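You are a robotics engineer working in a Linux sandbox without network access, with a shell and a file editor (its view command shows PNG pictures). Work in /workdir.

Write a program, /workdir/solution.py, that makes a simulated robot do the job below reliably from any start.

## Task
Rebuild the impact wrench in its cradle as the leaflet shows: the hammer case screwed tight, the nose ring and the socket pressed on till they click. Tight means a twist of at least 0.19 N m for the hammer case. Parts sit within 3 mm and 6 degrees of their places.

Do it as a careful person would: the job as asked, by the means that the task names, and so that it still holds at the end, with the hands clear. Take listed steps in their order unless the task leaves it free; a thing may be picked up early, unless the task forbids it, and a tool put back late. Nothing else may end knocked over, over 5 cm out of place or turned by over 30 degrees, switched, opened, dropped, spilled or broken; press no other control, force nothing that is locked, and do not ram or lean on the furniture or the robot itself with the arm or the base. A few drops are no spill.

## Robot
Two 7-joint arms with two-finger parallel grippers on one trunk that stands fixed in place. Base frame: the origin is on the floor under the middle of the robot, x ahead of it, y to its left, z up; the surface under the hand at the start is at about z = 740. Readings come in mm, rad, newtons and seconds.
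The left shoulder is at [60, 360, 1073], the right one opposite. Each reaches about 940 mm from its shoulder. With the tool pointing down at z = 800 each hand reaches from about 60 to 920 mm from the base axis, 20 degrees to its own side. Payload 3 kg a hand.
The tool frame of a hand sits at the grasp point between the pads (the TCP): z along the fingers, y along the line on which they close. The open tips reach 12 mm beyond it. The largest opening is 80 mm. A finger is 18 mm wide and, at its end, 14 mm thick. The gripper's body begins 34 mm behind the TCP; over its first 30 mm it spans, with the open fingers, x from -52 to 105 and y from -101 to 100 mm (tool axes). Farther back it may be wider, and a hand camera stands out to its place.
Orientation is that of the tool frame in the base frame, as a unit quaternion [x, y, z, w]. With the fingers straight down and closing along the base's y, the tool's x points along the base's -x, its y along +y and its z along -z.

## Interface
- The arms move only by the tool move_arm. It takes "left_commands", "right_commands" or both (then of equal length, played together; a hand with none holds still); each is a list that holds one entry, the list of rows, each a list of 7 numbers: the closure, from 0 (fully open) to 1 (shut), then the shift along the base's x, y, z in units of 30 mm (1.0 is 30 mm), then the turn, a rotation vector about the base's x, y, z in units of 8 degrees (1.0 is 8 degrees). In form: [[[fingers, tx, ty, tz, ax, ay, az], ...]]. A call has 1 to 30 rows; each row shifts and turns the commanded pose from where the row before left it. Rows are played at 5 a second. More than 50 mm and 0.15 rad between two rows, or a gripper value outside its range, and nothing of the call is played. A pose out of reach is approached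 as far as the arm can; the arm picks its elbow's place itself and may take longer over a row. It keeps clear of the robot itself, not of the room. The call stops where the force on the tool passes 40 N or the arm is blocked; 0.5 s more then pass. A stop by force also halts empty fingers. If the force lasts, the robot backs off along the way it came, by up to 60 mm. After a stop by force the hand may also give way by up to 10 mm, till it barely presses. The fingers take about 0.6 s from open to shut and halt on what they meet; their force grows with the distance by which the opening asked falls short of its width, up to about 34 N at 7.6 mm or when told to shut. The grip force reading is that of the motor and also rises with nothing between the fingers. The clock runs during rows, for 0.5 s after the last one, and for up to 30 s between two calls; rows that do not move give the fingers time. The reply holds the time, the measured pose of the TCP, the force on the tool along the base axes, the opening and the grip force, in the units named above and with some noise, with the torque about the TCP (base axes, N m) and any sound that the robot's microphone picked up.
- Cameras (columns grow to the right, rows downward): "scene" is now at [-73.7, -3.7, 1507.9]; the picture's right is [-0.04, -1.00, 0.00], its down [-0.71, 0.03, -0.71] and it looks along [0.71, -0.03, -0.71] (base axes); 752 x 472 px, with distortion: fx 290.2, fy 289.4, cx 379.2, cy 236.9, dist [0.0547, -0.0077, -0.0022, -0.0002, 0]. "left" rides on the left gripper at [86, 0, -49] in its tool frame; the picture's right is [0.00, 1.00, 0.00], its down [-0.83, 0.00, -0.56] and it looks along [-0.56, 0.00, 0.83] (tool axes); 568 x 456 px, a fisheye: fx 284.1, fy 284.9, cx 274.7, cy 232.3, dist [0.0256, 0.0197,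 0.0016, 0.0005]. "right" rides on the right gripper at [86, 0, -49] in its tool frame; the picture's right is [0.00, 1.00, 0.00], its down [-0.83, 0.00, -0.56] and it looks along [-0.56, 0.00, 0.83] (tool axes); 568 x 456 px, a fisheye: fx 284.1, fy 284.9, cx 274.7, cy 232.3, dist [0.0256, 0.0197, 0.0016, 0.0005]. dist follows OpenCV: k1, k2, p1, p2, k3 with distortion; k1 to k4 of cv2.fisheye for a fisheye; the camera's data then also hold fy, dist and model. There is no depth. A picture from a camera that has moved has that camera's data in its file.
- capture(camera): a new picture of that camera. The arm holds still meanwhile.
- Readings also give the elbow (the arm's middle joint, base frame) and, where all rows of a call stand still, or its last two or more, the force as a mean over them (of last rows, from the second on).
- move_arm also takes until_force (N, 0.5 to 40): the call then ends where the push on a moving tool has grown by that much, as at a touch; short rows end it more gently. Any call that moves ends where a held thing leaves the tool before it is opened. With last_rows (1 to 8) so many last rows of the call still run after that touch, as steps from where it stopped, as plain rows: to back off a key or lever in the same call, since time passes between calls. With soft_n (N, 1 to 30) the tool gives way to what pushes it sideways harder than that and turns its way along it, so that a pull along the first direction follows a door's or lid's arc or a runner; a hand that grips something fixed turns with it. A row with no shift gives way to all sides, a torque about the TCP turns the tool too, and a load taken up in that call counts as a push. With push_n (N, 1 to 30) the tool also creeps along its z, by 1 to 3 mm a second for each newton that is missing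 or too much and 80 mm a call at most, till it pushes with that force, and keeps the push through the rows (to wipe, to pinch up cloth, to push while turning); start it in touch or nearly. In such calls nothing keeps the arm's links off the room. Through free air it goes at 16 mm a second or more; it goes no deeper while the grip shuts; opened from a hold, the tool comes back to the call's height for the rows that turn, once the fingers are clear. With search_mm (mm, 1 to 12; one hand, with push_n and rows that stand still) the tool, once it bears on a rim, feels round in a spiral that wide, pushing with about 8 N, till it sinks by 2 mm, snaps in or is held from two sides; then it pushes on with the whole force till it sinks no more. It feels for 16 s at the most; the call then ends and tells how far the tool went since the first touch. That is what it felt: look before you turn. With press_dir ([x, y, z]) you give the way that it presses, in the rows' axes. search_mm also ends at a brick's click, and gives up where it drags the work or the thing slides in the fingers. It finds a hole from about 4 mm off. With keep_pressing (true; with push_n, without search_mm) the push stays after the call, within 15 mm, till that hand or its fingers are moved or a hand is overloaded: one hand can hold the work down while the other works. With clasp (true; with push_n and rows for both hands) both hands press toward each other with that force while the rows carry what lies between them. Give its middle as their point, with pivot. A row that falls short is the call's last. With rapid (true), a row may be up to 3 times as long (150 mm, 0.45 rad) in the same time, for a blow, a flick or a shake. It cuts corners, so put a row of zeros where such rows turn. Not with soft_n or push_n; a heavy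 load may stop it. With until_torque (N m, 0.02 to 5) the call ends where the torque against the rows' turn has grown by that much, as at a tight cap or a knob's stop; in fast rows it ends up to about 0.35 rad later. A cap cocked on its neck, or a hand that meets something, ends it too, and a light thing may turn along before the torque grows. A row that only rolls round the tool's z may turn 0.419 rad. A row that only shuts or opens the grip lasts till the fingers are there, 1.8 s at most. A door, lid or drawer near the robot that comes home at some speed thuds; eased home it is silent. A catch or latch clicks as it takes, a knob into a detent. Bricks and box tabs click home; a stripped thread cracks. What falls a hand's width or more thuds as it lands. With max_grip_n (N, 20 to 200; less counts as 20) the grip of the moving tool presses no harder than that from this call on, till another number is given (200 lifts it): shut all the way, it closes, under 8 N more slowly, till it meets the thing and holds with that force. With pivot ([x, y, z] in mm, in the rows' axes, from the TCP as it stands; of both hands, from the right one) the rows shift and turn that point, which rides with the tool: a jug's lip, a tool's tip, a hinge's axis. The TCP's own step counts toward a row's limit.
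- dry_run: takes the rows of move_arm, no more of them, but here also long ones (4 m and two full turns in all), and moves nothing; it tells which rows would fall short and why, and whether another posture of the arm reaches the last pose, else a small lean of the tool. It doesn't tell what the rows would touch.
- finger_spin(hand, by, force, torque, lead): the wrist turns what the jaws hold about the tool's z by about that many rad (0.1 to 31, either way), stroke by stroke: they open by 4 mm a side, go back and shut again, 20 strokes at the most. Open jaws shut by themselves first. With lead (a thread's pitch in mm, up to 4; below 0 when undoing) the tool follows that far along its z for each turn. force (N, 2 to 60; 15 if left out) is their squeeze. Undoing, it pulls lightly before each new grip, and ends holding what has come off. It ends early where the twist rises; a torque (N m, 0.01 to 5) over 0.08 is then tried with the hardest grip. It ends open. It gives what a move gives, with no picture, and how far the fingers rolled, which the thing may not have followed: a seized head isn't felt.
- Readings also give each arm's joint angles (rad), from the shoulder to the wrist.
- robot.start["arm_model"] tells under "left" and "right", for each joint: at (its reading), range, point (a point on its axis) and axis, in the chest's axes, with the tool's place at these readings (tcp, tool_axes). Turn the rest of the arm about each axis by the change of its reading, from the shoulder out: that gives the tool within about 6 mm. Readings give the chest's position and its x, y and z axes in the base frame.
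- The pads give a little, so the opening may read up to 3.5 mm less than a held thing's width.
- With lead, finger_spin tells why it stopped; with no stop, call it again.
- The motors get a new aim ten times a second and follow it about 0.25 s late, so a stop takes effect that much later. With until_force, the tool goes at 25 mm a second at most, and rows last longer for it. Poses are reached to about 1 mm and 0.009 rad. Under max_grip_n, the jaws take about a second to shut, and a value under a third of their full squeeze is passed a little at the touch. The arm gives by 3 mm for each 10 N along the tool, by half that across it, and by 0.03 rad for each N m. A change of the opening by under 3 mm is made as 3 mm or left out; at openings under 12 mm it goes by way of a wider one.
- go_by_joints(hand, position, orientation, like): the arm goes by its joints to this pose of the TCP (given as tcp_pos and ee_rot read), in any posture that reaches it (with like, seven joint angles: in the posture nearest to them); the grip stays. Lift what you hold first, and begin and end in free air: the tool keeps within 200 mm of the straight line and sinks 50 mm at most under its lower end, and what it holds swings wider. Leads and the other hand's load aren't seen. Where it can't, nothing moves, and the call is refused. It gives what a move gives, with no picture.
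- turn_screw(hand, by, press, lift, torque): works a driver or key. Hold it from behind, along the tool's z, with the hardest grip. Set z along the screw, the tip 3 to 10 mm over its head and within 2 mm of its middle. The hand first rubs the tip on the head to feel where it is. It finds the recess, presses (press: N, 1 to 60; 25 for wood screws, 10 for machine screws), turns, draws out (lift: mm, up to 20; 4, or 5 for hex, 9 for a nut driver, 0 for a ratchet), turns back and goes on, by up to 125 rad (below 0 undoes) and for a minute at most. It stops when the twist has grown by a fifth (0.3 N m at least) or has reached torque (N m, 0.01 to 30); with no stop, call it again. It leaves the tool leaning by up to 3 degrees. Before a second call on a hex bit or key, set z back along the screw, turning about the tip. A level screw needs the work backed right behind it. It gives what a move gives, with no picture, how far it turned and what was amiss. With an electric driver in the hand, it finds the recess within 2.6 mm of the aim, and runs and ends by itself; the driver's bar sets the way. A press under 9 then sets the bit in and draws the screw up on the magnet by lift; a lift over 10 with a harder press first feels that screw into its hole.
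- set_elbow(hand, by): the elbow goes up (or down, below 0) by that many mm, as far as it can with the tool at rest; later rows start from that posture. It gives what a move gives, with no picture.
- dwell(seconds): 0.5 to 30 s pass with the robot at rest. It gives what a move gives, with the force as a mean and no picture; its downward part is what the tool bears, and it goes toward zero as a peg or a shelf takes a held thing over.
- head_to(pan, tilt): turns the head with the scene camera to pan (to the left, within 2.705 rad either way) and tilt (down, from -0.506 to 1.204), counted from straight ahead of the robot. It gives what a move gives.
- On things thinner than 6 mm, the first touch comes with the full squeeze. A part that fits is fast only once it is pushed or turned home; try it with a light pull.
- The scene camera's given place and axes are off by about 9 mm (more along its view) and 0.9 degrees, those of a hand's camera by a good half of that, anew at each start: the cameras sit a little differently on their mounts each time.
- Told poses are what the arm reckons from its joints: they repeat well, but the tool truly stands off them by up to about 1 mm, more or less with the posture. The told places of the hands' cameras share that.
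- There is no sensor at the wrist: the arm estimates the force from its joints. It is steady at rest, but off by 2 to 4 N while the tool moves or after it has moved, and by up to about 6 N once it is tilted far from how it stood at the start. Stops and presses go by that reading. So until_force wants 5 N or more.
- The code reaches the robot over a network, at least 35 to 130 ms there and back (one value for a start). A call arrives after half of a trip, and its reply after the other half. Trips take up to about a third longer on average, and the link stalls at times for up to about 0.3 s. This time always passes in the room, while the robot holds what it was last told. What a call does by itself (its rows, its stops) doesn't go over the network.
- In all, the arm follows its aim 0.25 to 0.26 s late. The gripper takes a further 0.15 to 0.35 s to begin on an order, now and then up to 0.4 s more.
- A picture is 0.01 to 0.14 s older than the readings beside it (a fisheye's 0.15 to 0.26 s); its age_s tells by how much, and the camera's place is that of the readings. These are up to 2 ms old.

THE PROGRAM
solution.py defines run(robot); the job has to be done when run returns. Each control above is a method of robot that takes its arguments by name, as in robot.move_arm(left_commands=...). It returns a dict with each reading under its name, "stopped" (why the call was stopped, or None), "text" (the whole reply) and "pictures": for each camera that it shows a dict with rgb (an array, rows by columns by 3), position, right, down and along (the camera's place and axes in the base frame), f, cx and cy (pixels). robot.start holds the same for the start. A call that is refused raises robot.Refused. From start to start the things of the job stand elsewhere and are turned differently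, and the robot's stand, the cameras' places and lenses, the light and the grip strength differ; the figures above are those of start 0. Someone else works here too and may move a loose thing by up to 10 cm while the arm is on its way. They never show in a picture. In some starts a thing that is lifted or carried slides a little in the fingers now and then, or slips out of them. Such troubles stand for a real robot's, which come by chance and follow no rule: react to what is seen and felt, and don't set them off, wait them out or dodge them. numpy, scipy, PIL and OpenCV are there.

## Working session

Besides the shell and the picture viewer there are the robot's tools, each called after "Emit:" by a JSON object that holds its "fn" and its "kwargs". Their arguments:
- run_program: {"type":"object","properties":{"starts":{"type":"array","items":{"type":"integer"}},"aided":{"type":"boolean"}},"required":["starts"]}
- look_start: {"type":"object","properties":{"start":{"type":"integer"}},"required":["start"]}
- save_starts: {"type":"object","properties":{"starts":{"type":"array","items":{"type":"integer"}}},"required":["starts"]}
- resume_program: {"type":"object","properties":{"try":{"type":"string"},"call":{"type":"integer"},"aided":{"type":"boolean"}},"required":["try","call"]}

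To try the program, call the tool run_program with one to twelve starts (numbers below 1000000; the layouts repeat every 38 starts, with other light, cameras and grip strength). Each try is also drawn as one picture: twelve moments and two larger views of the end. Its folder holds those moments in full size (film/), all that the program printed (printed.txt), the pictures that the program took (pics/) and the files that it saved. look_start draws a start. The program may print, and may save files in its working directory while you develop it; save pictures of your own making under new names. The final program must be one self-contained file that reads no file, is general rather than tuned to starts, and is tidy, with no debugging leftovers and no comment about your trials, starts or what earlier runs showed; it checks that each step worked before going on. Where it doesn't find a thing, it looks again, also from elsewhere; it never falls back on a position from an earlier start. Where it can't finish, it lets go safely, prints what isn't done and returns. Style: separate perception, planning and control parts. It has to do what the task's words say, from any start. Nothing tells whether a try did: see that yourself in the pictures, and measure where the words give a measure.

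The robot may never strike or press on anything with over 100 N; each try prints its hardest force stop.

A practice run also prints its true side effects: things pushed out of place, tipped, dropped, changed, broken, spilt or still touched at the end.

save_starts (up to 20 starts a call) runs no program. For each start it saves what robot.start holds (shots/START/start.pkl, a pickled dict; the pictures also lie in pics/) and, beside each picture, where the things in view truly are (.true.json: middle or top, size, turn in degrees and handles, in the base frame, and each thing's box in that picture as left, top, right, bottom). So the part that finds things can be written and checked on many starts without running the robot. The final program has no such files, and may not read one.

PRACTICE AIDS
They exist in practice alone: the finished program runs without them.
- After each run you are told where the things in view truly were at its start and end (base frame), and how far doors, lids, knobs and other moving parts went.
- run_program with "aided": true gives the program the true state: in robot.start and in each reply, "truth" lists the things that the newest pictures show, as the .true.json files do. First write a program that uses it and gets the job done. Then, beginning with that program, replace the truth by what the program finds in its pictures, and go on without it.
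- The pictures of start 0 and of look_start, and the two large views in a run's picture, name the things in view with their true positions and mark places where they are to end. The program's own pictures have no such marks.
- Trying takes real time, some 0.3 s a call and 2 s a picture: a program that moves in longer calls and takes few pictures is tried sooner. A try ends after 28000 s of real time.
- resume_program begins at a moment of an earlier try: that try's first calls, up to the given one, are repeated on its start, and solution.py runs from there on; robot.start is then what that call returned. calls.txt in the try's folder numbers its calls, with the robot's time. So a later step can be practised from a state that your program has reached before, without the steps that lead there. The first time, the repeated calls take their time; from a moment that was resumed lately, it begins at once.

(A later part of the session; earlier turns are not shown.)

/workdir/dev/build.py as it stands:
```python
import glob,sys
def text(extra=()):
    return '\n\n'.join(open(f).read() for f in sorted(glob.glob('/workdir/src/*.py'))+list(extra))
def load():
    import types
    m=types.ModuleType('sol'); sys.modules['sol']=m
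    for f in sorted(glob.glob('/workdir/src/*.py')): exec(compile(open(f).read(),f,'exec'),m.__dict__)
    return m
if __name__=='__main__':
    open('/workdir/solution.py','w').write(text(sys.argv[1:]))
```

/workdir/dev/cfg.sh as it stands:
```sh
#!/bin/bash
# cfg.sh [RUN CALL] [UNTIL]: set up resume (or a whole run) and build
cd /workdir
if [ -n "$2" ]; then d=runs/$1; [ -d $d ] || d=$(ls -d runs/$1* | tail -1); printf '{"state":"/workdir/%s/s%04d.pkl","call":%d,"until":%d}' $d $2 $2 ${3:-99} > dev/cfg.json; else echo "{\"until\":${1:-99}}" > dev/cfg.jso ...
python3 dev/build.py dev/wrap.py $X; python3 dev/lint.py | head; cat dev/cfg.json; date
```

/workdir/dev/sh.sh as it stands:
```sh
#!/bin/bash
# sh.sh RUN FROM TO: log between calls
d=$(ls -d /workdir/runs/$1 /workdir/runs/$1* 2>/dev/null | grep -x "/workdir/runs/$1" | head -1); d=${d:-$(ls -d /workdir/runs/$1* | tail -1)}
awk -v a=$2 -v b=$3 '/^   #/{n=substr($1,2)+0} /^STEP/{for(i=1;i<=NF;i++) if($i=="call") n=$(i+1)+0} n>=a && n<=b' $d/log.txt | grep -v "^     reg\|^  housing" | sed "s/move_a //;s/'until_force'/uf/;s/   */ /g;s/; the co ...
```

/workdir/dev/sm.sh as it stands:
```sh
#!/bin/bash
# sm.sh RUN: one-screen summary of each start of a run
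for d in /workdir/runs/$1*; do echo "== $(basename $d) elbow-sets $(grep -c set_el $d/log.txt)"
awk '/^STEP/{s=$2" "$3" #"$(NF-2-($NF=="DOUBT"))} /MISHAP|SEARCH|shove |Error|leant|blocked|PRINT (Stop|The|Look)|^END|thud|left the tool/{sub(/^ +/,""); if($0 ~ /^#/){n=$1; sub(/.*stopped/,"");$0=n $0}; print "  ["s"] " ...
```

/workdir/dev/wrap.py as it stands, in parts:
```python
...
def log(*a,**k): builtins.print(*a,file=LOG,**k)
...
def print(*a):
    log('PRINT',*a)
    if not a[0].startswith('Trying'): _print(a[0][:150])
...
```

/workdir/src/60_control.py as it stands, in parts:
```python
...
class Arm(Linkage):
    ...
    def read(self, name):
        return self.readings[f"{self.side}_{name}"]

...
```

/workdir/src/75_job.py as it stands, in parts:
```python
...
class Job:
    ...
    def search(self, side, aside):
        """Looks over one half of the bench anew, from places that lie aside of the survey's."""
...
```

```bash
cd /workdir && cat src/00_head.py src/20_models.py src/49_bench.py
```

```text
"""Rebuilds the impact wrench in its cradle, step by step as its leaflet shows."""

from collections import Counter
from contextlib import suppress
from dataclasses import dataclass
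from functools import cached_property, lru_cache
from itertools import combinations, product

import cv2
import numpy as np
from numpy.lib.stride_tricks import sliding_window_view
from scipy.optimize import least_squares
from scipy.spatial.distance import cdist
from scipy.spatial.transform import Rotation
# ======================================================================
# Models (mm and degrees; a part's z runs up its axis from its underside)
# ======================================================================

SIDES = {"left": 1, "right": -1}
TABLE = 740.0
WALL_FROM_BORE = 610.0
BOARD_THICKNESS = 9.0
FINGERTIP = 12.0
NOMINAL_MOUNT = Pose(np.array([[0, 1, 0], unit([-0.8265, 0, -0.563]), unit([-0.563, 0, 0.8265])]).T, (86, 0, -48.8))

# The gripper's body, the box at its back, the camera and the wrist, in the tool's frame.
PALM = Shape(boxes=[((0, 0, -53), (20, 102, 17)), ((0, 0, -92), (31, 102, 22)), ((-40, 0, -65), (12, 17, 19)),
                    ((92, 0, -68), (19, 19, 19)), ((52, 0, -88), (22, 8, 12))],
             tubes=[(0, 46, -270, -110)], box_edges=False)


@lru_cache(maxsize=256)
def fingers(opening):
    """The two fingers in the tool's frame."""
    boxes = []
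    for side in (-1, 1):
        boxes += [((0, side * (opening / 2 + 7), FINGERTIP - 9.5), (9, 7, 9.5)),
                  ((0, side * (opening / 2 + 14), -11), (10, 7, 4)),
                  ((0, side * (opening / 2 + 17), -25), (10.5, 10, 10))]
    return Shape(boxes=boxes, box_edges=False)


def board(pegs):
    """A parts board with its pegs (radius, top, x, y)."""
    corners = [(x, y, BOARD_THICKNESS) for x, y in ((125, 105), (-125, 105), (-125, -105), (125, -105))]
    return Shape(tubes=[(0, r, BOARD_THICKNESS, top, x, y) for r, top, x, y in pegs],
                 boxes=[((0, 0, BOARD_THICKNESS / 2), (125, 105, BOARD_THICKNESS / 2))],
                 lines=zip(corners, corners[1:] + corners[:1]), box_edges=False)


BOARDS = {"left": board([(13, 17, 5, 60), (4.5, 22, 5, 60), (15, 18, 5, -2), (11, 18, -70, -12)]
                        + [(r, top, *p) for r, top in ((4.5, 13.5), (2, 20)) for p in ((76, 68), (86, 31), (76, -8))]),
          "right": board([(5.5, 17, -3, -63), (9, 17, -70, 5), (11, 16.5, -3, 3), (7.5, 22, -3, 3),
                          (11, 16.5, -70, 65), (5, 22, -70, 65)])}

# The housing and its cradle have their origin in the middle of the bore's rim, x along the handle.
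HOUSING = Shape(tubes=[(25.4, 27.5, -9, 0), (23.7, 30.6, -56, -9), (31.2, 40.1, -66, -42)],
                boxes=[((43.5, 0, -2), (10.5, 17, 43))],
                rims=[(25.5, 0.2), (27.5, -0.5), (27.6, -8.5), (30.4, -9), (40.1, -42)],
                walls=[(27.6, -8, 27.6, -1), (30.8, -42, 30.8, -9)], box_edges=False)
HANDLE = Shape(boxes=[((66, 0, -15), (12, 17, 50)), ((105, 0, -30), (28, 22, 36)), ((150, 0, -10), (24, 32, 56)),
                      ((150, 0, -45), (22, 55, 22))], box_edges=False)
BASE_PLATE = Shape(boxes=[((73, 0, -69.5), (127, 77.5, 4.3))],
                   lines=[((-40, y, -65.2), (190, y, -65.2)) for y in (-77.5, 77.5)], box_edges=False)
RIM_HEIGHT = 74.2
RED_FROM_BORE = 58.0

# The leaflet's stand has its origin on its foot line and x pointing up its face.
LEAFLET_WIDTH, LEAFLET_SLOPE = 420, 60.0
LEAFLET = Shape(boxes=[((150, 0, 0), (150, LEAFLET_WIDTH / 2 + 15, 0.1))], box_edges=False)

PINS = [12.1 * level(a)[:2] for a in (0, 120, 240)]


def dog_edges(side):
    """The edges of one of the hammer's two wedge-shaped dogs."""
    corners = [side * np.array(c) for c in ((14, -3.6), (22.2, -6.6), (23, 0), (22.2, 6.6), (14, 3.6))]
    top = [((*a, 29), (*b, 29)) for a, b in zip(corners, corners[1:] + corners[:1])]
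    return top + [((*c, 22), (*c, 29)) for c in corners if c[1]]


@dataclass(frozen=True, eq=False)
class Part:
    """A kind of part.

    tone: its colour, or colours, against the table's (see tones); waist: width, bottom and top of the round
    stretch that the fingers take; holds: heights of the TCP on its axis; seat: the height of its
    underside over the housing's rim when home; fall: how far above that it may be let go;
    mate: the part that centres it; yaw: its turn in the housing, if that matters; rests: the tilts
    at which it may be put down (upright, leaning so that it rights itself, lying); two_way: whether
    either end may be up; squeeze: how far under its width the fingers are told to shut; play: how
    far it may shift sideways at its home.
    """
    name: str
    shape: Shape
    tone: tuple
    waist: tuple
    holds: tuple
    seat: float
    fall: float = 6.0
    mate: str = None
    yaw: float = None
    rests: tuple = (0,)
    two_way: bool = False
    squeeze: float = 80.0
    play: float = 0.5

    def tone_gap(self, seen, spread, shade=0.0):
        """How far (in spreads) some tones are from the part's, which shade may darken by so much."""
        off = seen[..., None, :] - np.atleast_2d(self.tone)
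        off[..., 0] -= np.clip(off[..., 0], -shade, 0)
        return np.linalg.norm(off / spread, axis=-1).min(-1)

    @property
    def lying_tilts(self):
        return [tilt for tilt in self.rests if tilt > 45]


STATOR = Part("stator", Shape(
    tubes=[(19.4, 22.9, 0, 32), (13.2, 19.5, 2, 29)], rims=[(22.8, 0.3), (22.8, 31.7), (19.4, 31.9)],
    walls=[(22.85, 0, 22.85, 32)]),
    tone=(-0.95, 0.13, -0.02), waist=(45.8, 0, 32), holds=(35,), seat=-42.5, fall=26, rests=(0, 25, 90), two_way=True)
ROTOR = Part("rotor", Shape(
    tubes=[(0, 3.5, 0, 8.5), (0, 12.4, 8.5, 35), (0, 4.9, 35, 64)],
    rims=[(12.2, 8.7), (12.45, 31), (12.4, 35), (5.2, 35), (4.75, 63.8), (3.4, 0)],
    walls=[(12.3, 8.5, 12.4, 35), (4.95, 35, 4.8, 64), (3.5, 0, 3.5, 8)], clarity=0.85),
    tone=((-0.8, 0.25, 0.06), (-1.2, -0.2, -0.03)), waist=(9.8, 35, 64), holds=(61, 58), seat=-47.5, fall=9,
    rests=(90,))
PLATE = Part("bearing plate", Shape(
    tubes=[(5.4, 24.2, 0, 11.4), (5.4, 23.7, 11, 12)], rims=[(24.2, 0), (23.7, 11.9), (9.45, 12), (5.4, 11.9)],
    walls=[(24.2, 0, 24.2, 11)]),
    tone=(0.3, -0.3, -0.03), waist=(48.4, 0, 11.5), holds=(16,), seat=-10.5, fall=9.5, mate="rotor")
CARRIER = Part("planet carrier", Shape(
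    tubes=[(5.6, 19, 0, 4)] + [(0, 1.95, 4, 18.5, *p) for p in PINS],
    rims=[(18.95, 0.3), (19, 3.9), (5.6, 4), (5.5, 0.3)] + [(1.7, 18.3, *p) for p in PINS],
    walls=[(1.95, 4, 1.95, 18, *p) for p in PINS], period=120),
    tone=(-1.2, -0.25, -0.05), waist=(38, 0, 4), holds=(10,), seat=1.8, mate="rotor", yaw=0)
PLANET = Part("planet gear", Shape(
    tubes=[(2.35, 6.8, 0, 9)], rims=[(7.1, 0), (7, 9)] + [(2.1, 9)] * 3, walls=[(7.3, 0, 7.3, 9)]),
    tone=(-0.3, 0.85, 0.3), waist=(14.4, 0, 9), holds=(12.5,), seat=6.3, fall=11, mate="planet carrier",
    rests=(0, 25, 90), two_way=True, play=1.5)
RING_GEAR = Part("ring gear", Shape(
    tubes=[(19.9, 24.3, 0, 14)], rims=[(24.25, 0.2), (24.3, 13.8), (19.9, 13.9), (20, 0.3)],
    walls=[(24.25, 0, 24.25, 14)]),
    tone=(-0.38, -0.05, -0.02), waist=(48.6, 0, 14), holds=(14,), seat=1.8, mate="planet carrier", two_way=True)
CAM_SHAFT = Part("cam shaft", Shape(
    tubes=[(0, 18.5, 0, 5.5), (0, 5.9, 5, 42), (0, 2.9, 42, 49), (0, 2.4, 49, 50)],
    rims=[(18.5, 0), (18.5, 5.5), (5.85, 5.5), (5.75, 41.9), (2.4, 49.6)] + [(2.4, 5.5, *p) for p in PINS],
    walls=[(5.9, 5.5, 5.9, 42), (2.9, 42, 2.9, 49)], period=120, clarity=0.9),
    tone=(-0.25, -0.24, -0.03), waist=(11.8, 6, 42), holds=(31,), seat=16.2, fall=1.5, mate="planet carrier",
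    rests=(0, 30, 110))
SEAT = Part("spring seat", Shape(
    tubes=[(6.5, 15.9, 0, 3), (6.5, 8.7, 3, 8)], rims=[(15.8, 0.3), (15.85, 2.9), (8.8, 3.3), (8.5, 7.7), (6.5, 7.8)],
    walls=[(8.7, 3, 8.7, 8)]),
    tone=(0.0, 0.78, 0.3), waist=(31.8, 0, 3), holds=(7,), seat=21, fall=16, mate="cam shaft")
SPRING = Part("spring", Shape(
    tubes=[(10.1, 13.6, 1, 21)], rims=[(13.5, 1.2), (13.5, 20.8), (10.1, 20.9), (10, 1.5)], walls=[(13.9, 2, 13.9, 20)]),
    tone=(-0.5, -1.23, -0.1), waist=(27.6, 1, 21), holds=(16,), seat=24.2, mate="cam shaft", rests=(0, 25, 90), two_way=True)
HAMMER = Part("hammer", Shape(
    tubes=[(6.5, 23.3, 0, 22)], boxes=[((s * 18.3, 0, 25.5), (4.2, 4.5, 3.5)) for s in (-1, 1)],
    rims=[(23.2, 0.3), (23.3, 22), (6.55, 22)], walls=[(23.25, 0, 23.25, 22)],
    lines=dog_edges(1) + dog_edges(-1), box_edges=False, period=180),
    tone=(-1.15, -0.26, -0.04), waist=(46.6, 0, 22), holds=(18,), seat=34.5, mate="cam shaft", yaw=90, rests=(0, 25, 90))
ANVIL = Part("anvil", Shape(
    tubes=[(0, 10.4, 0, 7), (0, 8.8, 7, 30.3)],
    boxes=[((0, s * 15.4, 3.5), (3.5, 5.5, 3.5)) for s in (-1, 1)] + [((0, 0, 36.6), (6.2, 6.2, 6.3))],
    rims=[(10.35, 0.3), (10.35, 7), (8.6, 30.3)], walls=[(8.9, 7, 8.9, 30), (10.35, 0, 10.35, 7)], period=180),
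    tone=(-0.35, -0.05, 0.0), waist=(17.6, 7, 30), holds=(23,), seat=56.7, fall=3, mate="cam shaft", yaw=90, rests=(0, 96))
WASHER = Part("thrust washer", Shape(
    tubes=[(9.6, 14.9, 0.3, 3)], rims=[(14.8, 0.6), (14.85, 3), (9.6, 2.8)]),
    tone=(0.7, -0.2, 0.0), waist=(29.8, 0, 3), holds=(7,), seat=63.7, fall=14, mate="anvil", two_way=True)
CASE = Part("hammer case", Shape(
    tubes=[(28.1, 29.7, 0, 10), (25.2, 29.5, 10, 45), (25.2, 28.4, 45, 76), (10, 23.4, 76, 84), (10, 17.1, 84, 93.4)],
    rims=[(29.5, 0), (28.3, 76), (17.1, 93.2), (10, 93.4)],
    walls=[(29.95, 1, 29.9, 20), (29.75, 20, 29.4, 45), (29.4, 45, 28.5, 75), (17.1, 84, 17.1, 93)],
    clarity=0.8),
    tone=(-0.36, -0.21, -0.03), waist=(58, 10, 76), holds=(79, 72), seat=-9, fall=10, rests=(0, 90))
NOSE_RING = Part("nose ring", Shape(
    tubes=[(17, 24.6, 1, 9.5), (18, 23, 0, 11)], rims=[(24.6, 1.2), (24.6, 9.3), (17, 9.5), (16.9, 1.2)],
    walls=[(24.85, 1, 24.85, 10)]),
    tone=(-1.03, -0.18, -0.02), waist=(49.4, 1, 10), holds=(12,), seat=75, fall=8, mate="hammer case", two_way=True,
    squeeze=3.0)
SOCKET = Part("socket", Shape(
    tubes=[(7, 13.4, 0, 15), (10, 13.4, 15, 38)], rims=[(13.25, 0.2), (13.25, 37.8)], walls=[(13.45, 0, 13.45, 38)]),
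    tone=(-1.2, -0.25, -0.04), waist=(26.9, 0, 38), holds=(26,), seat=87, fall=9, mate="anvil", rests=(0, 90))

# The leaflet's order.
STEPS = [STATOR, ROTOR, PLATE, CARRIER, PLANET, PLANET, PLANET, RING_GEAR, CAM_SHAFT,
         SEAT, SPRING, HAMMER, ANVIL, WASHER, CASE, NOSE_RING, SOCKET]
class Bench:
    """What is known: the housing, the fixed things, the loose parts and those built in so far."""

    def __init__(self, housing, boards, leaflet):
        self.housing, self.boards = housing, boards
        self.fixtures = [(HOUSING, housing), (HANDLE, housing), (LEAFLET, leaflet)]
        self.loose, self.stack, self.barred = [], [], []
        self.bare = {}

    @property
    def grounds(self):
        """What parts may lie on, besides the table."""
        return [(BOARDS[side], pose) for side, pose in self.boards.items()] + [(BASE_PLATE, self.housing)]

    @cached_property
    def ground(self):
        return Relief(self.grounds + self.fixtures, self.housing.p[1] - WALL_FROM_BORE)

    @property
    def work(self):
        """The housing and all that is in it."""
        return [(HOUSING, self.housing)] + [thing.solid for thing in self.stack]

    def relief(self, more=(), but=None):
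        solids = [thing.solid for thing in self.loose + self.stack if thing is not but] + list(more)
        return Relief(solids, self.ground.wall_y, self.ground, self.barred)

    def screens(self, thing):
        """The solids that may hide a thing."""
        near = [other.solid for other in self.loose + self.stack
                if other is not thing and np.linalg.norm((other.middle - thing.middle)[:2]) < 130]
        return near + self.grounds + self.fixtures[:2]

    def neighbours(self, thing):
        """The loose things that may keep the fingers from a thing, the nearest first."""
        gaps = {other: other.part.shape.distance(other.pose.local(thing.pose(thing.part.shape.skin))).min()
                for other in self.loose if other is not thing}
        return [other for other in sorted(gaps, key=gaps.get) if gaps[other] < 50]

    def on_work(self, thing):
        return np.linalg.norm((thing.middle - self.housing.p)[:2]) < 35

    def side_of(self, point):
        return "left" if point[1] > self.housing.p[1] else "right"

    def area(self, side):
        """The box (x from, x to, y from, y to) in which an arm looks for parts."""
        x, y = self.housing.p[:2]
        return (x - 190, x + 330, *sorted([y - 20 * SIDES[side], y + 620 * SIDES[side]]))

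    @property
    def next_part(self):
        return STEPS[len(self.stack)]

    @property
    def missing(self):
        """The parts that are neither built in nor known to lie somewhere."""
        return list((Counter(STEPS[len(self.stack):]) - Counter(thing.part for thing in self.loose)).elements())

    def add(self, thing, home, fast):
        """Counts a thing as built in if it is fast and at home, else as loose. Tells which."""
        done = fast and is_home(thing, home)
        (self.stack if done else self.loose).append(thing)
        return done

    def follow_carrier(self, views, planet):
        """Corrects the pose of the carrier, which may have given way to a planet, and of those that it bears."""
        carrier = self.latest(CARRIER.name)
        seen = refit(views, carrier, self.screens(carrier) + [planet.solid], (1, 1, 0.1), (0.1, 0.1, 2))
        motion = seen.pose @ carrier.pose.inv()
        for thing in self.stack[self.stack.index(carrier):] if seen.score > 0.42 else ():
            thing.pose = motion @ thing.pose

    def verify_stack(self, views):
        """Takes the tallest part, and those after it, off the stack if it no longer stands there."""
        if views and self.stack and not self.latest(CASE.name):
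            tallest = max(self.stack, key=lambda thing: thing.pose.p[2] + thing.part.shape.height)
            others = [(HOUSING, self.housing)] + [thing.solid for thing in self.stack if thing is not tallest]
            if refit(views, tallest, others, (0.5, 0.5, 0.5), (0.5, 0.5, 3)).score < 0.25:
                del self.stack[self.stack.index(tallest):]

    def explore(self, side, views, wanted, tumbled):
        """Adds those of the wanted parts that the views show to the loose ones, and notes the bare places."""
        def odd():
            return oddness(chart, self.grounds, self.fixtures + [thing.solid for thing in self.loose + self.stack])

        chart = Chart(views, self.area(side), TABLE + 13, self.work + self.fixtures[1:])
        self.loose += find_parts(views, chart, odd(), wanted, tumbled, self.work + self.fixtures[1:2])
        self.bare[side] = chart, (cv2.GaussianBlur(odd(), (0, 0), 2.5) < 0.5) & (chart.count > 1)

    def review(self, side, views):
        """Finds the board anew, forgets the things that are gone from their places and searches for what is missing."""
        board = find_board(views, half_chart(views, self.housing, side), BOARDS[side])
        if board.score > 0.3:
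            self.boards[side] = board.pose
            vars(self).pop("ground", None)
        for thing in list(self.loose):
            near = best_views(views, thing.middle, 0.5 * thing.part.shape.radius)
            if len(near) > 1 and self.side_of(thing.middle) == side:
                self.loose.remove(thing)
                seen = refit(near, thing, ())
                still_there = seen.score * tone_match(near, seen.part, seen.pose) > max(0.36, 0.6 * thing.score)
                if still_there and seen.part in self.missing:
                    self.loose.append(seen)
        self.explore(side, views, self.missing, True)

    def waiting_places(self, arm, thing, relief):
        """Lists of poses in which a part could be put down, the better ones first."""
        shape = thing.part.shape
        for tilt in thing.part.rests + (thing.pose.tilt,):
            radius = shape.radius if tilt else np.linalg.norm(shape.skin[:, :2], axis=1).max()
            for spot in free_spots(arm, *self.bare[arm.side], relief, radius):
                yield rests(arm, thing, spot, tilt)

    def latest(self, name):
        return next((thing for thing in reversed(self.stack) if thing.part.name == name), None)

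    def entry(self, part, home):
        """How far above its home a part is just clear of the work."""
        return max(0.0, -self.relief().gap(home(part.shape.skin), 3))

    def homes(self, part):
        """The poses in which a part is in its place, one for each way that it may be turned."""
        mate = self.latest(part.mate)
        middle = mate.pose(mate.part.shape.height * UP) if mate else self.housing.p
        yaw = self.housing.yaw + (part.yaw or 0)
        if part is PLANET:
            taken = [thing.middle for thing in self.stack if thing.part is PLANET]
            pins = [mate.pose((*pin, mate.part.shape.height)) for pin in PINS]
            middle = max((pin for pin in pins if all(np.linalg.norm((pin - p)[:2]) > 8 for p in taken)),
                         key=lambda pin: pin @ level(yaw))
        elif part in (CAM_SHAFT, SOCKET):
            yaw = mate.pose.yaw
        place = (*middle[:2], self.housing.p[2] + part.seat)
        period = {SOCKET: 90, PLANET: 5}.get(part, part.shape.period or 15)
        return [Pose(turn(UP, yaw + more), place) for more in range(0, 360, period)]
```

```bash
cd /workdir && for d in runs/03[0-6]*; do echo -n "$d: "; grep -a -E "^STEP 16" -A200 $d/log.txt | grep -a -E "until_force': 6" | awk '{for(i=1;i<=NF;i++) if($i ~ /^\[/){print $i,$(i+1),$(i+2),$(i+3); break}}' | tr '\n' ';'; echo; done 2>/dev/null | head -70
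```

```text
runs/030_start1: [664.7 1.9 937.8] F[;
runs/030_start10: 
runs/030_start11: [662.6 -8.3 942.6] F[;
runs/030_start12: [ 666.9 -101.7 937.8];
runs/030_start13: [ 665. -110.4 943.6];
runs/030_start27: 
runs/030_start6: [663.5 0.9 936.4] F[-1.;
runs/030_start9: [ 664. -102.2 936.4];
runs/031_start27: 
runs/032_start10: [664. -0.1 939.6] F[-0.2;
runs/032_start14: [665.2 -0.8 938.9] F[;
runs/032_start15: [666.2 -2.1 938.3] F[-0.6;
runs/032_start16: [666.1 -59.5 941.9] F[-0.5;
runs/032_start17: [665.8 -2.2 935.9] F[-0.8;
runs/032_start19: [665. -9.3 944.5] F[;
runs/032_start20: 
runs/032_start21: [664.4 -1.1 936. ];
runs/032_start27: [666.4 50.4 936.7] F[-2.4;
runs/032_start3: [ 666.2 -100.4 936.7];
runs/033_start20: [666.1 -1.3 937.3] F[-1.1;
runs/033_start22: [ 665.7 -100.3 937.4];
runs/033_start23: [655.1 1.8 940.4] F[1.5;
runs/033_start24: 
runs/033_start25: [663.9 -50.9 936.7] F[;
runs/033_start26: 
runs/033_start28: [666.1 49.5 935.4] F[-1.;
runs/033_start29: 
runs/033_start30: [662.9 -49.8 936.8] F[;
runs/033_start31: 
runs/034_start24: [661.8 2.6 937.2] F[-2.;
runs/035_start26: 
runs/036_start26: [664.5 -1.1 936.7] F[;
runs/036_start29: 
runs/036_start31: [666.3 -0.6 938.2] F[-0.8;
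runs/036_start32: [664.7 -8.6 945.7] F[;[665.6 1.3 935.5] F[;
runs/036_start33: 
runs/036_start34: [666.3 -60.1 942.5] F[;
runs/036_start35: [666.4 -3.7 935.6] F[-1.2;
runs/036_start36: [ 666.4 -102.7 937.4];
runs/036_start37: [ 665.2 -104.7 939.9];
```

```bash
cd /workdir && cat > dev/t58.py <<'E'
import glob,re,sys
for d in sorted(glob.glob('/workdir/runs/03[0-9]_*')):
    L=open(d+'/log.txt',errors='ignore').read().split('\n')
    rim=None; held=None; z=None; hz=None
    for i,l in enumerate(L):
        m=re.search(r'#\d+ \w+ ([lr])\d+ (\{.*?\})? *\[ *([-\d.]+) +([-\d.]+) +([-\d.]+) *\]',l)
        if m:
            z=float(m[5])
            if held and "'until_force': 6" in l:
                print(d[-12:],'bottom %.1f'%(held-(hz-z)-814.3-87),'touch' if 'touch' in l else '', 'snap' if 'snap' in l else '', [k[k.find('heard'):][:40] for k in L[i+1:i+4] if 'heard' in k])
                held=None
        m=re.search(r'held socket \[ *([-\d.]+) +([-\d.]+) +([-\d.]+) *\]',l)
        if m: held=float(m[3]); hz=z
E
python3 dev/t58.py; dev/sh.sh 036_start32 428 460 210
```

```text
s/030_start1 bottom 8.9 touch  []
/030_start11 bottom 8.7 touch  []
/030_start12 bottom 8.6 touch  []
/030_start13 bottom 9.6 touch  []
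s/030_start6 bottom 8.4 touch  []
s/030_start9 bottom 7.6 touch  []
/032_start10 bottom 9.8 touch  []
/032_start14 bottom 7.7 touch  []
/032_start15 bottom 10.4 touch  []
/032_start16 bottom 8.2 touch  []
/032_start17 bottom 7.0 touch  []
/032_start19 bottom 9.0 touch  []
/032_start21 bottom 7.9 touch  []
/032_start27 bottom 8.7 touch  []
s/032_start3 bottom 8.8 touch  []
/033_start20 bottom 7.9 touch  []
/033_start22 bottom 8.1 touch  []
/033_start23 bottom 6.2 touch  []
/033_start25 bottom 8.1 touch  []
/033_start28 bottom 8.2 touch  []
/033_start30 bottom 8.1 touch  []
/034_start24 bottom 6.0 touch  []
/036_start26 bottom 8.5 touch  []
/036_start31 bottom 10.0 touch  []
/036_start32 bottom 10.4 touch  ["heard': 'thud'}"]
/036_start32 bottom 7.8 touch  []
/036_start34 bottom 7.7 touch  []
/036_start35 bottom 4.5 touch  []
/036_start36 bottom 7.2 touch  []
/036_start37 bottom 9.4 touch  []
 #429 l2 [603.2 120.9 1011.3] F[2.1 -1.5 -0.3] w79.9 E350,1367 q1.2,1.0 
 #430 l10 [653.1 166.7 889.3] F[0.6 0.6 -0.1] w79.9 E345,1319 q0.8,0.7 
 held socket [605.05 1.96 1000.08] t67.1@-92 y-92.4 s0.50
 slid [-1.55 -0.2 0.25] [0.03 -2.03 1.83]
 square socket [605.05 1.96 1000.08] t67.1@-92 y-92.4 s0.50
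 square [1.25 0.77]
 #431 r30 [664.2 -9.1 962.5] F[3.4 1.4 -2.8] w27.3 E-321,1308 q1.3,0.8 
 #432 r1 [664.2 -9.1 962.5] F[3.4 1.3 -2.5] w27.3 E-321,1308 q1.3,0.8 
 held socket [663.14 0.38 928.54] t0.8@-163 y87.4 s0.54
 slid [-1.18 -0.15 -0.19] [-0.01 0.35 -0.52]
 #435 r5 [664.5 -8.9 952.5] F[1.7 1.8 -3.1] w27.3 E-320,1303 q1.3,0.8 
 #436 r16 {uf: 6} [664.7 -8.6 945.7] F[1.9 1.7 -0.4] w27.3 E-320,1300 q1.3,0.8 stopped in row 8 (right hand): touch 
 #437 r4 [663.8 -8.6 946. ] F[2.1 1.4 -1.2] w33.2 E-320,1301 q1.3,0.8 {'heard': 'thud'}
 #438 r9 [660.8 -52.7 969.6] F[2.3 3.1 -1.4] w33.2 E-336,1321 q1.3,0.9 
 #439 r29 [665.5 0.3 966.9] F[0.2 -0.9 1. ] w6.5 E-263,1290 q-0.2,1.1 
 #440 r25 {uf: 33} [665.5 0.4 937.4] F[1.4 -0.2 -0.8] w6.5 E-260,1281 q-0.2,1.0 
 , tilt: [0.028, 0.789]
 #441 r11 [665.9 0.7 1001.2] F[1.7 0. -1. ] w6.5 E-265,1297 q-0.2,1.1 
 #442 r7 [665.3 0.5 966.7] F[0.8 -0.2 0. ] w6.5 E-263,1290 q-0.2,1.1 
 #443 r30 {uf: 33} [665.5 0.6 929.4] F[1.7 -0.1 -0.2] w6.5 E-259,1278 q-0.2,1.0 
 , tilt: [0.028, 0.789]
 #444 r1 {uf: 33} [665.6 0.6 929.5] F[1.8 -0.2 -0.1] w6.5 E-259,1278 q-0.2,1.0 
 , tilt: [0.028, 0.789]
 #445 r12 [665.1 0.4 1001.2] F[1.3 -0.8 -0.6] w6.5 E-265,1298 q-0.2,1.1 
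 #446 r7 [664.7 0.7 966.4] F[1.4 -0.8 0. ] w6.5 E-263,1290 q-0.2,1.1 
 #447 r30 {uf: 33} [665. -0.1 927.7] F[1.4 0. 0.3] w6.5 E-260,1278 q-0.2,1.0 
 , tilt: [0.028, 0.789]
 #448 r4 {uf: 33} [665.8 0.3 927. ] F[0.6 -0.8 3.1] w6.5 E-259,1278 q-0.2,1.0 
 , tilt: [0.028, 0.789]
 #449 r12 [665.4 0.1 1000.8] F[1.8 -0.5 0.2] w6.5 E-265,1298 q-0.2,1.1 
 seated socket [662.98 0.37 902.06] t0.0@171 y87.1 s0.08
 off [-0.43 -0.04 -0.18]
 #452 r13 [665.6 0.1 995.7] F[0.5 -0.9 0.3] w79.9 E-254,1299 q-0.1,1.1 
 #454 r22 [665. 0.6 996. ] F[0.9 0. 0.2] w79.9 E-283,1291 q-0.3,1.1 
 seated socket [662.72 0.79 902.38] t0.1@-81 y87.1 s0.10
 off [-0.68 0.38 0.14]
 rec socket [665.3 -6.12 911.69] t38.5@-25 y-19.0 s0.30
 MISHAP the socket does not sit right
PRINT Trying again: the socket does not sit right.
STEP 16 socket call 455 t=1027s cpu=156 DOUBT
 #456 r22 [665.6 0.1 1005. ] F[1.1 -1. -0.8] w79.9 E-255,1301 q-0.1,1.1 
 #458 r22 [665.2 0.2 1007. ] F[1. -2.1 -0.1] w79.9 E-285,1295 q-0.3,1.2 
STEP 16 socket call 459 t=1033s cpu=157
 #460 r14 [665.7 -1. 983.6] F[0.4 -0.2 0. ] w79.9 E-268,1293 q-0.2,1.1 
```

```bash
cd /workdir && dev/cfg.sh | grep -v attr
```

```text
{"until":99}
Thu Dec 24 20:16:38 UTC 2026
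```

Emit:
{"fn": "run_program", "kwargs": {"starts": [29,33,38,40,42,43,45,46]}}

```text
start 29: the program ran to its end; ended at 1077 s after 431 calls; force stops 1, the hardest at 40 N; side effects: none; picture: runs/037_start29/film.png
truly, at the start (base frame, mm): copper wound stator middle [595.0, 314.0, 765.0], turned 93.0 degrees; magnet rotor middle [558.0, 150.0, 772.0], turned -13.0 degrees; bearing plate middle [676.0, 229.0, 755.0], turned -12.0 degrees; planet carrier middle [561.0, 224.0, 756.0], turned 29.0 degrees; brass planet gear middle [772.0, 329.0, 758.0], turned -92.0 degrees; brass planet gear middle [781.0, 289.0, 758.0], turned -92.0 degrees; brass planet gear middle [769.0, 251.0, 758.0], turned -92.0 degrees; ring gear middle [772.0, 194.0, 756.0], turned -92.0 degrees; cam shaft middle [645.0, 388.0, 765.0], turned 20.0 degrees; brass spring seat middle [630.0, -200.0, 761.0], turned -90.0 degrees; blue spring middle [799.0, -145.0, 755.0], turned -161.0 degrees; impact hammer middle [618.0, -319.0, 764.0], turned 56.0 degrees; winged anvil middle [546.0, -191.0, 749.0], turned 82.0 degrees; white thrust washer middle [697.0, -262.0, 758.0], turned -90.0 degrees; hammer case middle [775.0, -215.0, 796.0], turned -90.0 degrees; rubber nose ring middle [775.0, -310.0, 754.0], turned -90.0 degrees
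truly, at the end (base frame, mm): hammer case middle [665.0, 0.0, 852.0], turned -102.0 degrees; rubber nose ring middle [665.0, 0.0, 894.0], turned -84.0 degrees; black nut socket middle [666.0, -1.0, 920.0], turned -92.0 degrees; motor parts board middle [694.0, 262.0, 751.0], turned -92.0 degrees; hammer parts board middle [700.0, -265.0, 751.0], turned -90.0 degrees; stripped wrench body middle [734.0, 0.0, 805.0], turned -90.0 degrees; service cradle middle [740.0, 0.0, 767.0], turned -90.0 degrees; wrench leaflet middle [1029.0, -39.0, 873.0], turned -76.0 degrees
The wrench is rebuilt.

start 33: the program ran to its end; ended at 2053 s after 927 calls; force stops 0; side effects: none; picture: runs/037_start33/film.png
truly, at the start (base frame, mm): copper wound stator middle [631.0, 354.0, 765.0], turned -156.0 degrees; magnet rotor middle [870.0, 264.0, 752.0], turned 87.0 degrees; bearing plate middle [709.0, 142.0, 751.0], turned 87.0 degrees; planet carrier middle [605.0, 168.0, 758.0], turned 50.0 degrees; brass planet gear middle [775.0, 335.0, 758.0], turned -90.0 degrees; brass planet gear middle [785.0, 295.0, 758.0], turned -90.0 degrees; brass planet gear middle [775.0, 257.0, 758.0], turned -90.0 degrees; ring gear middle [821.0, 182.0, 756.0], turned -8.0 degrees; cam shaft middle [720.0, 297.0, 774.0], turned -123.0 degrees; brass spring seat middle [630.0, -200.0, 761.0], turned -90.0 degrees; blue spring middle [592.0, -253.0, 760.0], turned 165.0 degrees; impact hammer middle [599.0, -346.0, 764.0], turned -29.0 degrees; winged anvil middle [789.0, -199.0, 770.0], turned -89.0 degrees; white thrust washer middle [697.0, -262.0, 758.0], turned -90.0 degrees; hammer case middle [705.0, -105.0, 769.0], turned 90.0 degrees; rubber nose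 ring middle [775.0, -290.0, 754.0], turned 32.0 degrees
truly, at the end (base frame, mm): hammer case middle [666.0, 0.0, 852.0], turned -50.0 degrees; rubber nose ring middle [666.0, 0.0, 894.0], turned 63.0 degrees; black nut socket middle [667.0, 0.0, 920.0], turned 160.0 degrees; hammer parts board middle [699.0, -264.0, 751.0], turned -90.0 degrees; motor parts board middle [700.0, 265.0, 751.0], turned -90.0 degrees; stripped wrench body middle [734.0, 0.0, 805.0], turned -90.0 degrees; service cradle middle [740.0, 0.0, 767.0], turned -90.0 degrees; wrench leaflet middle [1036.0, -93.0, 873.0], turned -76.0 degrees
The wrench is rebuilt.

start 38: the program ran to its end; ended at 994 s after 381 calls; force stops 0; side effects: none; picture: runs/037_start38/film.png
truly, at the start (base frame, mm): copper wound stator middle [821.0, 354.0, 762.0], turned -67.0 degrees; magnet rotor middle [582.0, 220.0, 781.0], turned -165.0 degrees; bearing plate middle [687.0, 143.0, 753.0], turned -18.0 degrees; planet carrier middle [576.0, 370.0, 754.0], turned -94.0 degrees; brass planet gear middle [763.0, 331.0, 758.0], turned -86.0 degrees; brass planet gear middle [776.0, 291.0, 758.0], turned -86.0 degrees; brass planet gear middle [769.0, 253.0, 758.0], turned -86.0 degrees; ring gear middle [559.0, 154.0, 752.0], turned 128.0 degrees; cam shaft middle [668.0, 378.0, 769.0], turned -175.0 degrees; brass spring seat middle [638.0, -207.0, 761.0], turned -85.0 degrees; blue spring middle [557.0, -233.0, 751.0], turned -10.0 degrees; impact hammer middle [616.0, -345.0, 764.0], turned -82.0 degrees; winged anvil middle [722.0, -148.0, 768.0], turned -171.0 degrees; white thrust washer middle [710.0, -263.0, 758.0], turned -85.0 degrees; hammer case middle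 [812.0, -188.0, 778.0], turned 1.0 degrees; rubber nose ring middle [791.0, -305.0, 754.0], turned -85.0 degrees
truly, at the end (base frame, mm): hammer case middle [665.0, 0.0, 852.0], turned -174.0 degrees; rubber nose ring middle [666.0, 0.0, 894.0], turned -85.0 degrees; black nut socket middle [665.0, 0.0, 920.0], turned -90.0 degrees; motor parts board middle [693.0, 255.0, 751.0], turned -86.0 degrees; hammer parts board middle [713.0, -266.0, 751.0], turned -85.0 degrees; stripped wrench body middle [734.0, 0.0, 805.0], turned -90.0 degrees; service cradle middle [740.0, 0.0, 767.0], turned -90.0 degrees; wrench leaflet middle [1036.0, -23.0, 873.0], turned -91.0 degrees
The wrench is rebuilt.

start 40: the program ran to its end; ended at 1141 s after 448 calls; force stops 0; side effects: none; picture: runs/037_start40/film.png
truly, at the start (base frame, mm): copper wound stator middle [572.0, 325.0, 762.0], turned -113.0 degrees; magnet rotor middle [874.0, 233.0, 752.0], turned -95.0 degrees; bearing plate middle [680.0, 237.0, 755.0], turned -63.0 degrees; planet carrier middle [693.0, 285.0, 763.0], turned -177.0 degrees; brass planet gear middle [781.0, 336.0, 758.0], turned -91.0 degrees; brass planet gear middle [790.0, 296.0, 758.0], turned -91.0 degrees; brass planet gear middle [780.0, 258.0, 758.0], turned -91.0 degrees; ring gear middle [793.0, 148.0, 752.0], turned -69.0 degrees; cam shaft middle [580.0, 210.0, 774.0], turned -22.0 degrees; brass spring seat middle [618.0, -203.0, 761.0], turned -87.0 degrees; blue spring middle [844.0, -245.0, 751.0], turned -31.0 degrees; impact hammer middle [617.0, -312.0, 764.0], turned -43.0 degrees; winged anvil middle [676.0, -126.0, 749.0], turned -1.0 degrees; white thrust washer middle [688.0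, -261.0, 758.0], turned -87.0 degrees; hammer case middle [773.0, -125.0, 769.0], turned 90.0 degrees; rubber nose ring middle [769.0, -305.0, 754.0], turned -87.0 degrees
truly, at the end (base frame, mm): hammer case middle [666.0, 0.0, 852.0], turned 142.0 degrees; rubber nose ring middle [666.0, 0.0, 894.0], turned -70.0 degrees; black nut socket middle [666.0, 0.0, 920.0], turned -96.0 degrees; hammer parts board middle [692.0, -264.0, 751.0], turned -87.0 degrees; motor parts board middle [705.0, 268.0, 751.0], turned -91.0 degrees; stripped wrench body middle [734.0, 0.0, 805.0], turned -90.0 degrees; service cradle middle [740.0, 0.0, 767.0], turned -90.0 degrees; wrench leaflet middle [1030.0, -21.0, 873.0], turned -91.0 degrees
The wrench is rebuilt.

start 42: the program ran to its end; ended at 1149 s after 446 calls; force stops 0; side effects: none; picture: runs/037_start42/film.png
truly, at the start (base frame, mm): copper wound stator middle [589.0, 349.0, 765.0], turned -90.0 degrees; magnet rotor middle [841.0, 195.0, 772.0], turned -3.0 degrees; bearing plate middle [713.0, 223.0, 755.0], turned -77.0 degrees; planet carrier middle [711.0, 147.0, 754.0], turned 39.0 degrees; brass planet gear middle [775.0, 335.0, 758.0], turned -90.0 degrees; brass planet gear middle [785.0, 295.0, 758.0], turned -90.0 degrees; brass planet gear middle [775.0, 257.0, 758.0], turned -90.0 degrees; ring gear middle [600.0, 198.0, 756.0], turned -59.0 degrees; cam shaft middle [676.0, 287.0, 774.0], turned -171.0 degrees; brass spring seat middle [655.0, -179.0, 761.0], turned -89.0 degrees; blue spring middle [573.0, -159.0, 754.0], turned -86.0 degrees; impact hammer middle [632.0, -309.0, 764.0], turned -75.0 degrees; winged anvil middle [722.0, -178.0, 770.0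], turned -89.0 degrees; white thrust washer middle [723.0, -240.0, 758.0], turned -89.0 degrees; hammer case middle [825.0, -172.0, 778.0], turned -56.0 degrees; rubber nose ring middle [802.0, -286.0, 754.0], turned -89.0 degrees
truly, at the end (base frame, mm): hammer case middle [665.0, 0.0, 852.0], turned -172.0 degrees; rubber nose ring middle [665.0, 0.0, 894.0], turned -75.0 degrees; black nut socket middle [665.0, 1.0, 920.0], turned 179.0 degrees; hammer parts board middle [726.0, -243.0, 751.0], turned -89.0 degrees; motor parts board middle [698.0, 264.0, 751.0], turned -90.0 degrees; stripped wrench body middle [733.0, 1.0, 805.0], turned -90.0 degrees; service cradle middle [740.0, 0.0, 767.0], turned -90.0 degrees; wrench leaflet middle [1023.0, 110.0, 873.0], turned -95.0 degrees
The wrench is rebuilt.

start 43: the program ran to its end; ended at 1066 s after 414 calls; force stops 0; side effects: none; picture: runs/037_start43/film.png
truly, at the start (base frame, mm): copper wound stator middle [793.0, 158.0, 764.0], turned -169.0 degrees; magnet rotor middle [614.0, 307.0, 781.0], turned -105.0 degrees; bearing plate middle [718.0, 152.0, 752.0], turned 14.0 degrees; planet carrier middle [633.0, 384.0, 754.0], turned 56.0 degrees; brass planet gear middle [780.0, 339.0, 758.0], turned -87.0 degrees; brass planet gear middle [792.0, 299.0, 758.0], turned -87.0 degrees; brass planet gear middle [784.0, 261.0, 758.0], turned -87.0 degrees; ring gear middle [580.0, 198.0, 754.0], turned -127.0 degrees; cam shaft middle [851.0, 316.0, 769.0], turned 71.0 degrees; brass spring seat middle [625.0, -195.0, 761.0], turned -89.0 degrees; blue spring middle [543.0, -212.0, 754.0], turned -85.0 degrees; impact hammer middle [544.0, -406.0, 755.0], turned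 103.0 degrees; winged anvil middle [653.0, -128.0, 749.0], turned 69.0 degrees; white thrust washer middle [693.0, -256.0, 758.0], turned -89.0 degrees; hammer case middle [786.0, -170.0, 778.0], turned 50.0 degrees; rubber nose ring middle [772.0, -302.0, 754.0], turned -89.0 degrees
truly, at the end (base frame, mm): hammer case middle [666.0, 0.0, 852.0], turned -111.0 degrees; rubber nose ring middle [666.0, 0.0, 894.0], turned -86.0 degrees; black nut socket middle [666.0, 1.0, 920.0], turned 175.0 degrees; hammer parts board middle [697.0, -259.0, 751.0], turned -89.0 degrees; motor parts board middle [709.0, 265.0, 751.0], turned -87.0 degrees; stripped wrench body middle [734.0, 1.0, 805.0], turned -90.0 degrees; service cradle middle [740.0, 0.0, 767.0], turned -90.0 degrees; wrench leaflet middle [1022.0, 54.0, 873.0], turned -93.0 degrees
The wrench is rebuilt.

start 45: the program ran to its end; ended at 1072 s after 423 calls; force stops 0; side effects: none; picture: runs/037_start45/film.png
truly, at the start (base frame, mm): copper wound stator middle [575.0, 361.0, 762.0], turned -125.0 degrees; magnet rotor middle [626.0, 113.0, 752.0], turned -5.0 degrees; bearing plate middle [606.0, 217.0, 755.0], turned -60.0 degrees; planet carrier middle [673.0, 205.0, 758.0], turned -10.0 degrees; brass planet gear middle [780.0, 329.0, 758.0], turned -92.0 degrees; brass planet gear middle [789.0, 288.0, 758.0], turned -92.0 degrees; brass planet gear middle [778.0, 251.0, 758.0], turned -92.0 degrees; ring gear middle [841.0, 255.0, 752.0], turned -75.0 degrees; cam shaft middle [785.0, 165.0, 774.0], turned -105.0 degrees; brass spring seat middle [630.0, -200.0, 761.0], turned -90.0 degrees; blue spring middle [760.0, -148.0, 755.0], turned -124.0 degrees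; impact hammer middle [527.0, -333.0, 755.0], turned 101.0 degrees; winged anvil middle [693.0, -149.0, 768.0], turned 171.0 degrees; white thrust washer middle [697.0, -262.0, 758.0], turned -90.0 degrees; hammer case middle [893.0, -118.0, 769.0], turned -148.0 degrees; rubber nose ring middle [775.0, -310.0, 754.0], turned -90.0 degrees
truly, at the end (base frame, mm): hammer case middle [665.0, 0.0, 852.0], turned -39.0 degrees; rubber nose ring middle [665.0, 0.0, 894.0], turned -90.0 degrees; black nut socket middle [665.0, -1.0, 920.0], turned 175.0 degrees; motor parts board middle [703.0, 260.0, 751.0], turned -92.0 degrees; hammer parts board middle [700.0, -265.0, 751.0], turned -90.0 degrees; stripped wrench body middle [733.0, 0.0, 805.0], turned -90.0 degrees; service cradle middle [740.0, 0.0, 767.0], turned -90.0 degrees; wrench leaflet middle [1032.0, -64.0, 873.0], turned -97.0 degrees
The wrench is rebuilt.

start 46: the program ran to its end; ended at 1016 s after 400 calls; force stops 0; side effects: none; picture: runs/037_start46/film.png
truly, at the start (base frame, mm): copper wound stator middle [553.0, 320.0, 760.0], turned 93.0 degrees; magnet rotor middle [745.0, 425.0, 753.0], turned -2.0 degrees; bearing plate middle [627.0, 148.0, 752.0], turned -66.0 degrees; planet carrier middle [820.0, 365.0, 758.0], turned -153.0 degrees; brass planet gear middle [775.0, 335.0, 758.0], turned -90.0 degrees; brass planet gear middle [785.0, 295.0, 758.0], turned -90.0 degrees; brass planet gear middle [775.0, 257.0, 758.0], turned -90.0 degrees; ring gear middle [699.0, 209.0, 756.0], turned -100.0 degrees; cam shaft middle [647.0, 327.0, 774.0], turned -177.0 degrees; brass spring seat middle [630.0, -200.0, 761.0], turned -90.0 degrees; blue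 spring middle [555.0, -198.0, 751.0], turned 162.0 degrees; impact hammer middle [617.0, -429.0, 755.0], turned 65.0 degrees; winged anvil middle [844.0, -349.0, 761.0], turned 150.0 degrees; white thrust washer middle [697.0, -262.0, 758.0], turned -90.0 degrees; hammer case middle [788.0, -251.0, 778.0], turned 3.0 degrees; rubber nose ring middle [569.0, -288.0, 753.0], turned -170.0 degrees
truly, at the end (base frame, mm): hammer case middle [665.0, 0.0, 852.0], turned -84.0 degrees; rubber nose ring middle [665.0, 0.0, 894.0], turned -115.0 degrees; black nut socket middle [666.0, 0.0, 920.0], turned -87.0 degrees; hammer parts board middle [700.0, -265.0, 751.0], turned -90.0 degrees; motor parts board middle [701.0, 266.0, 751.0], turned -90.0 degrees; stripped wrench body middle [734.0, 0.0, 805.0], turned -90.0 degrees; service cradle middle [740.0, 0.0, 767.0], turned -90.0 degrees; wrench leaflet middle [1039.0, 49.0, 873.0], turned -75.0 degrees
The wrench is rebuilt.
```

```bash
cd /workdir; cp -r src src_bak8; cat dev/sd.sh; dev/sd.sh 037
```

```text
#!/bin/bash
/workdir/dev/sm.sh $1 | grep -v "The wrench is rebuilt" | awk '{k=$0; gsub(/#[0-9]+/,"",k); gsub(/\(array.*/,"",k); if(k==p){c++} else {if(c) print "    (x" c+1 ")"; c=0; print}; p=k}' | sed 's/; the commanded.*//;s/(array.*//' | cut -c1-130
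== 037_start29 elbow-sets 0
  [7 ring #153] #162 in row 7 (left hand): the held thing left the tool
  [7 ring #153] MISHAP the fingers do not hold the ring gear
  [7 ring #163] SEARCH left ['ring gear']
  [11 hammer #257] #266 in row 7 (right hand): the held thing left the tool
  [11 hammer #257] MISHAP the fingers do not hold the hammer
  [11 hammer #267] SEARCH right ['hammer']
  [16 socket #395] END call 431 t=1234s cpu=239
== 037_start33 elbow-sets 0
  [1 rotor #50] #59 in row 5 (left hand): the held thing left the tool
  [1 rotor #50] MISHAP the fingers do not hold the rotor
  [1 rotor #60] SEARCH left ['rotor']
  [16 socket #421] MISHAP the socket's square hole is not seen
  [16 socket #454] MISHAP the socket does not go into its place
  [16 socket #523] SEARCH right []
  [16 socket #547] MISHAP the socket does not go into its place
    (x5)
  [16 socket #890] END call 927 t=1996s cpu=274
== 037_start38 elbow-sets 0
  [16 socket #345] END call 381 t=1102s cpu=205
== 037_start40 elbow-sets 0
  [16 socket #415] END call 448 t=1136s cpu=174
== 037_start42 elbow-sets 0
  [16 socket #370] MISHAP the socket cannot be set in as it is held
  [16 socket #404] END call 446 t=1175s cpu=183
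== 037_start43 elbow-sets 0
  [16 socket #379] END call 414 t=1113s cpu=164
== 037_start45 elbow-sets 0
  [8 cam #197] SEARCH left ['cam shaft']
  [16 socket #385] END call 423 t=1112s cpu=185
== 037_start46 elbow-sets 0
  [11 hammer #236] SEARCH right ['hammer']
  [11 hammer #262] MISHAP there is no way
  [16 socket #364] END call 400 t=1091s cpu=180
```

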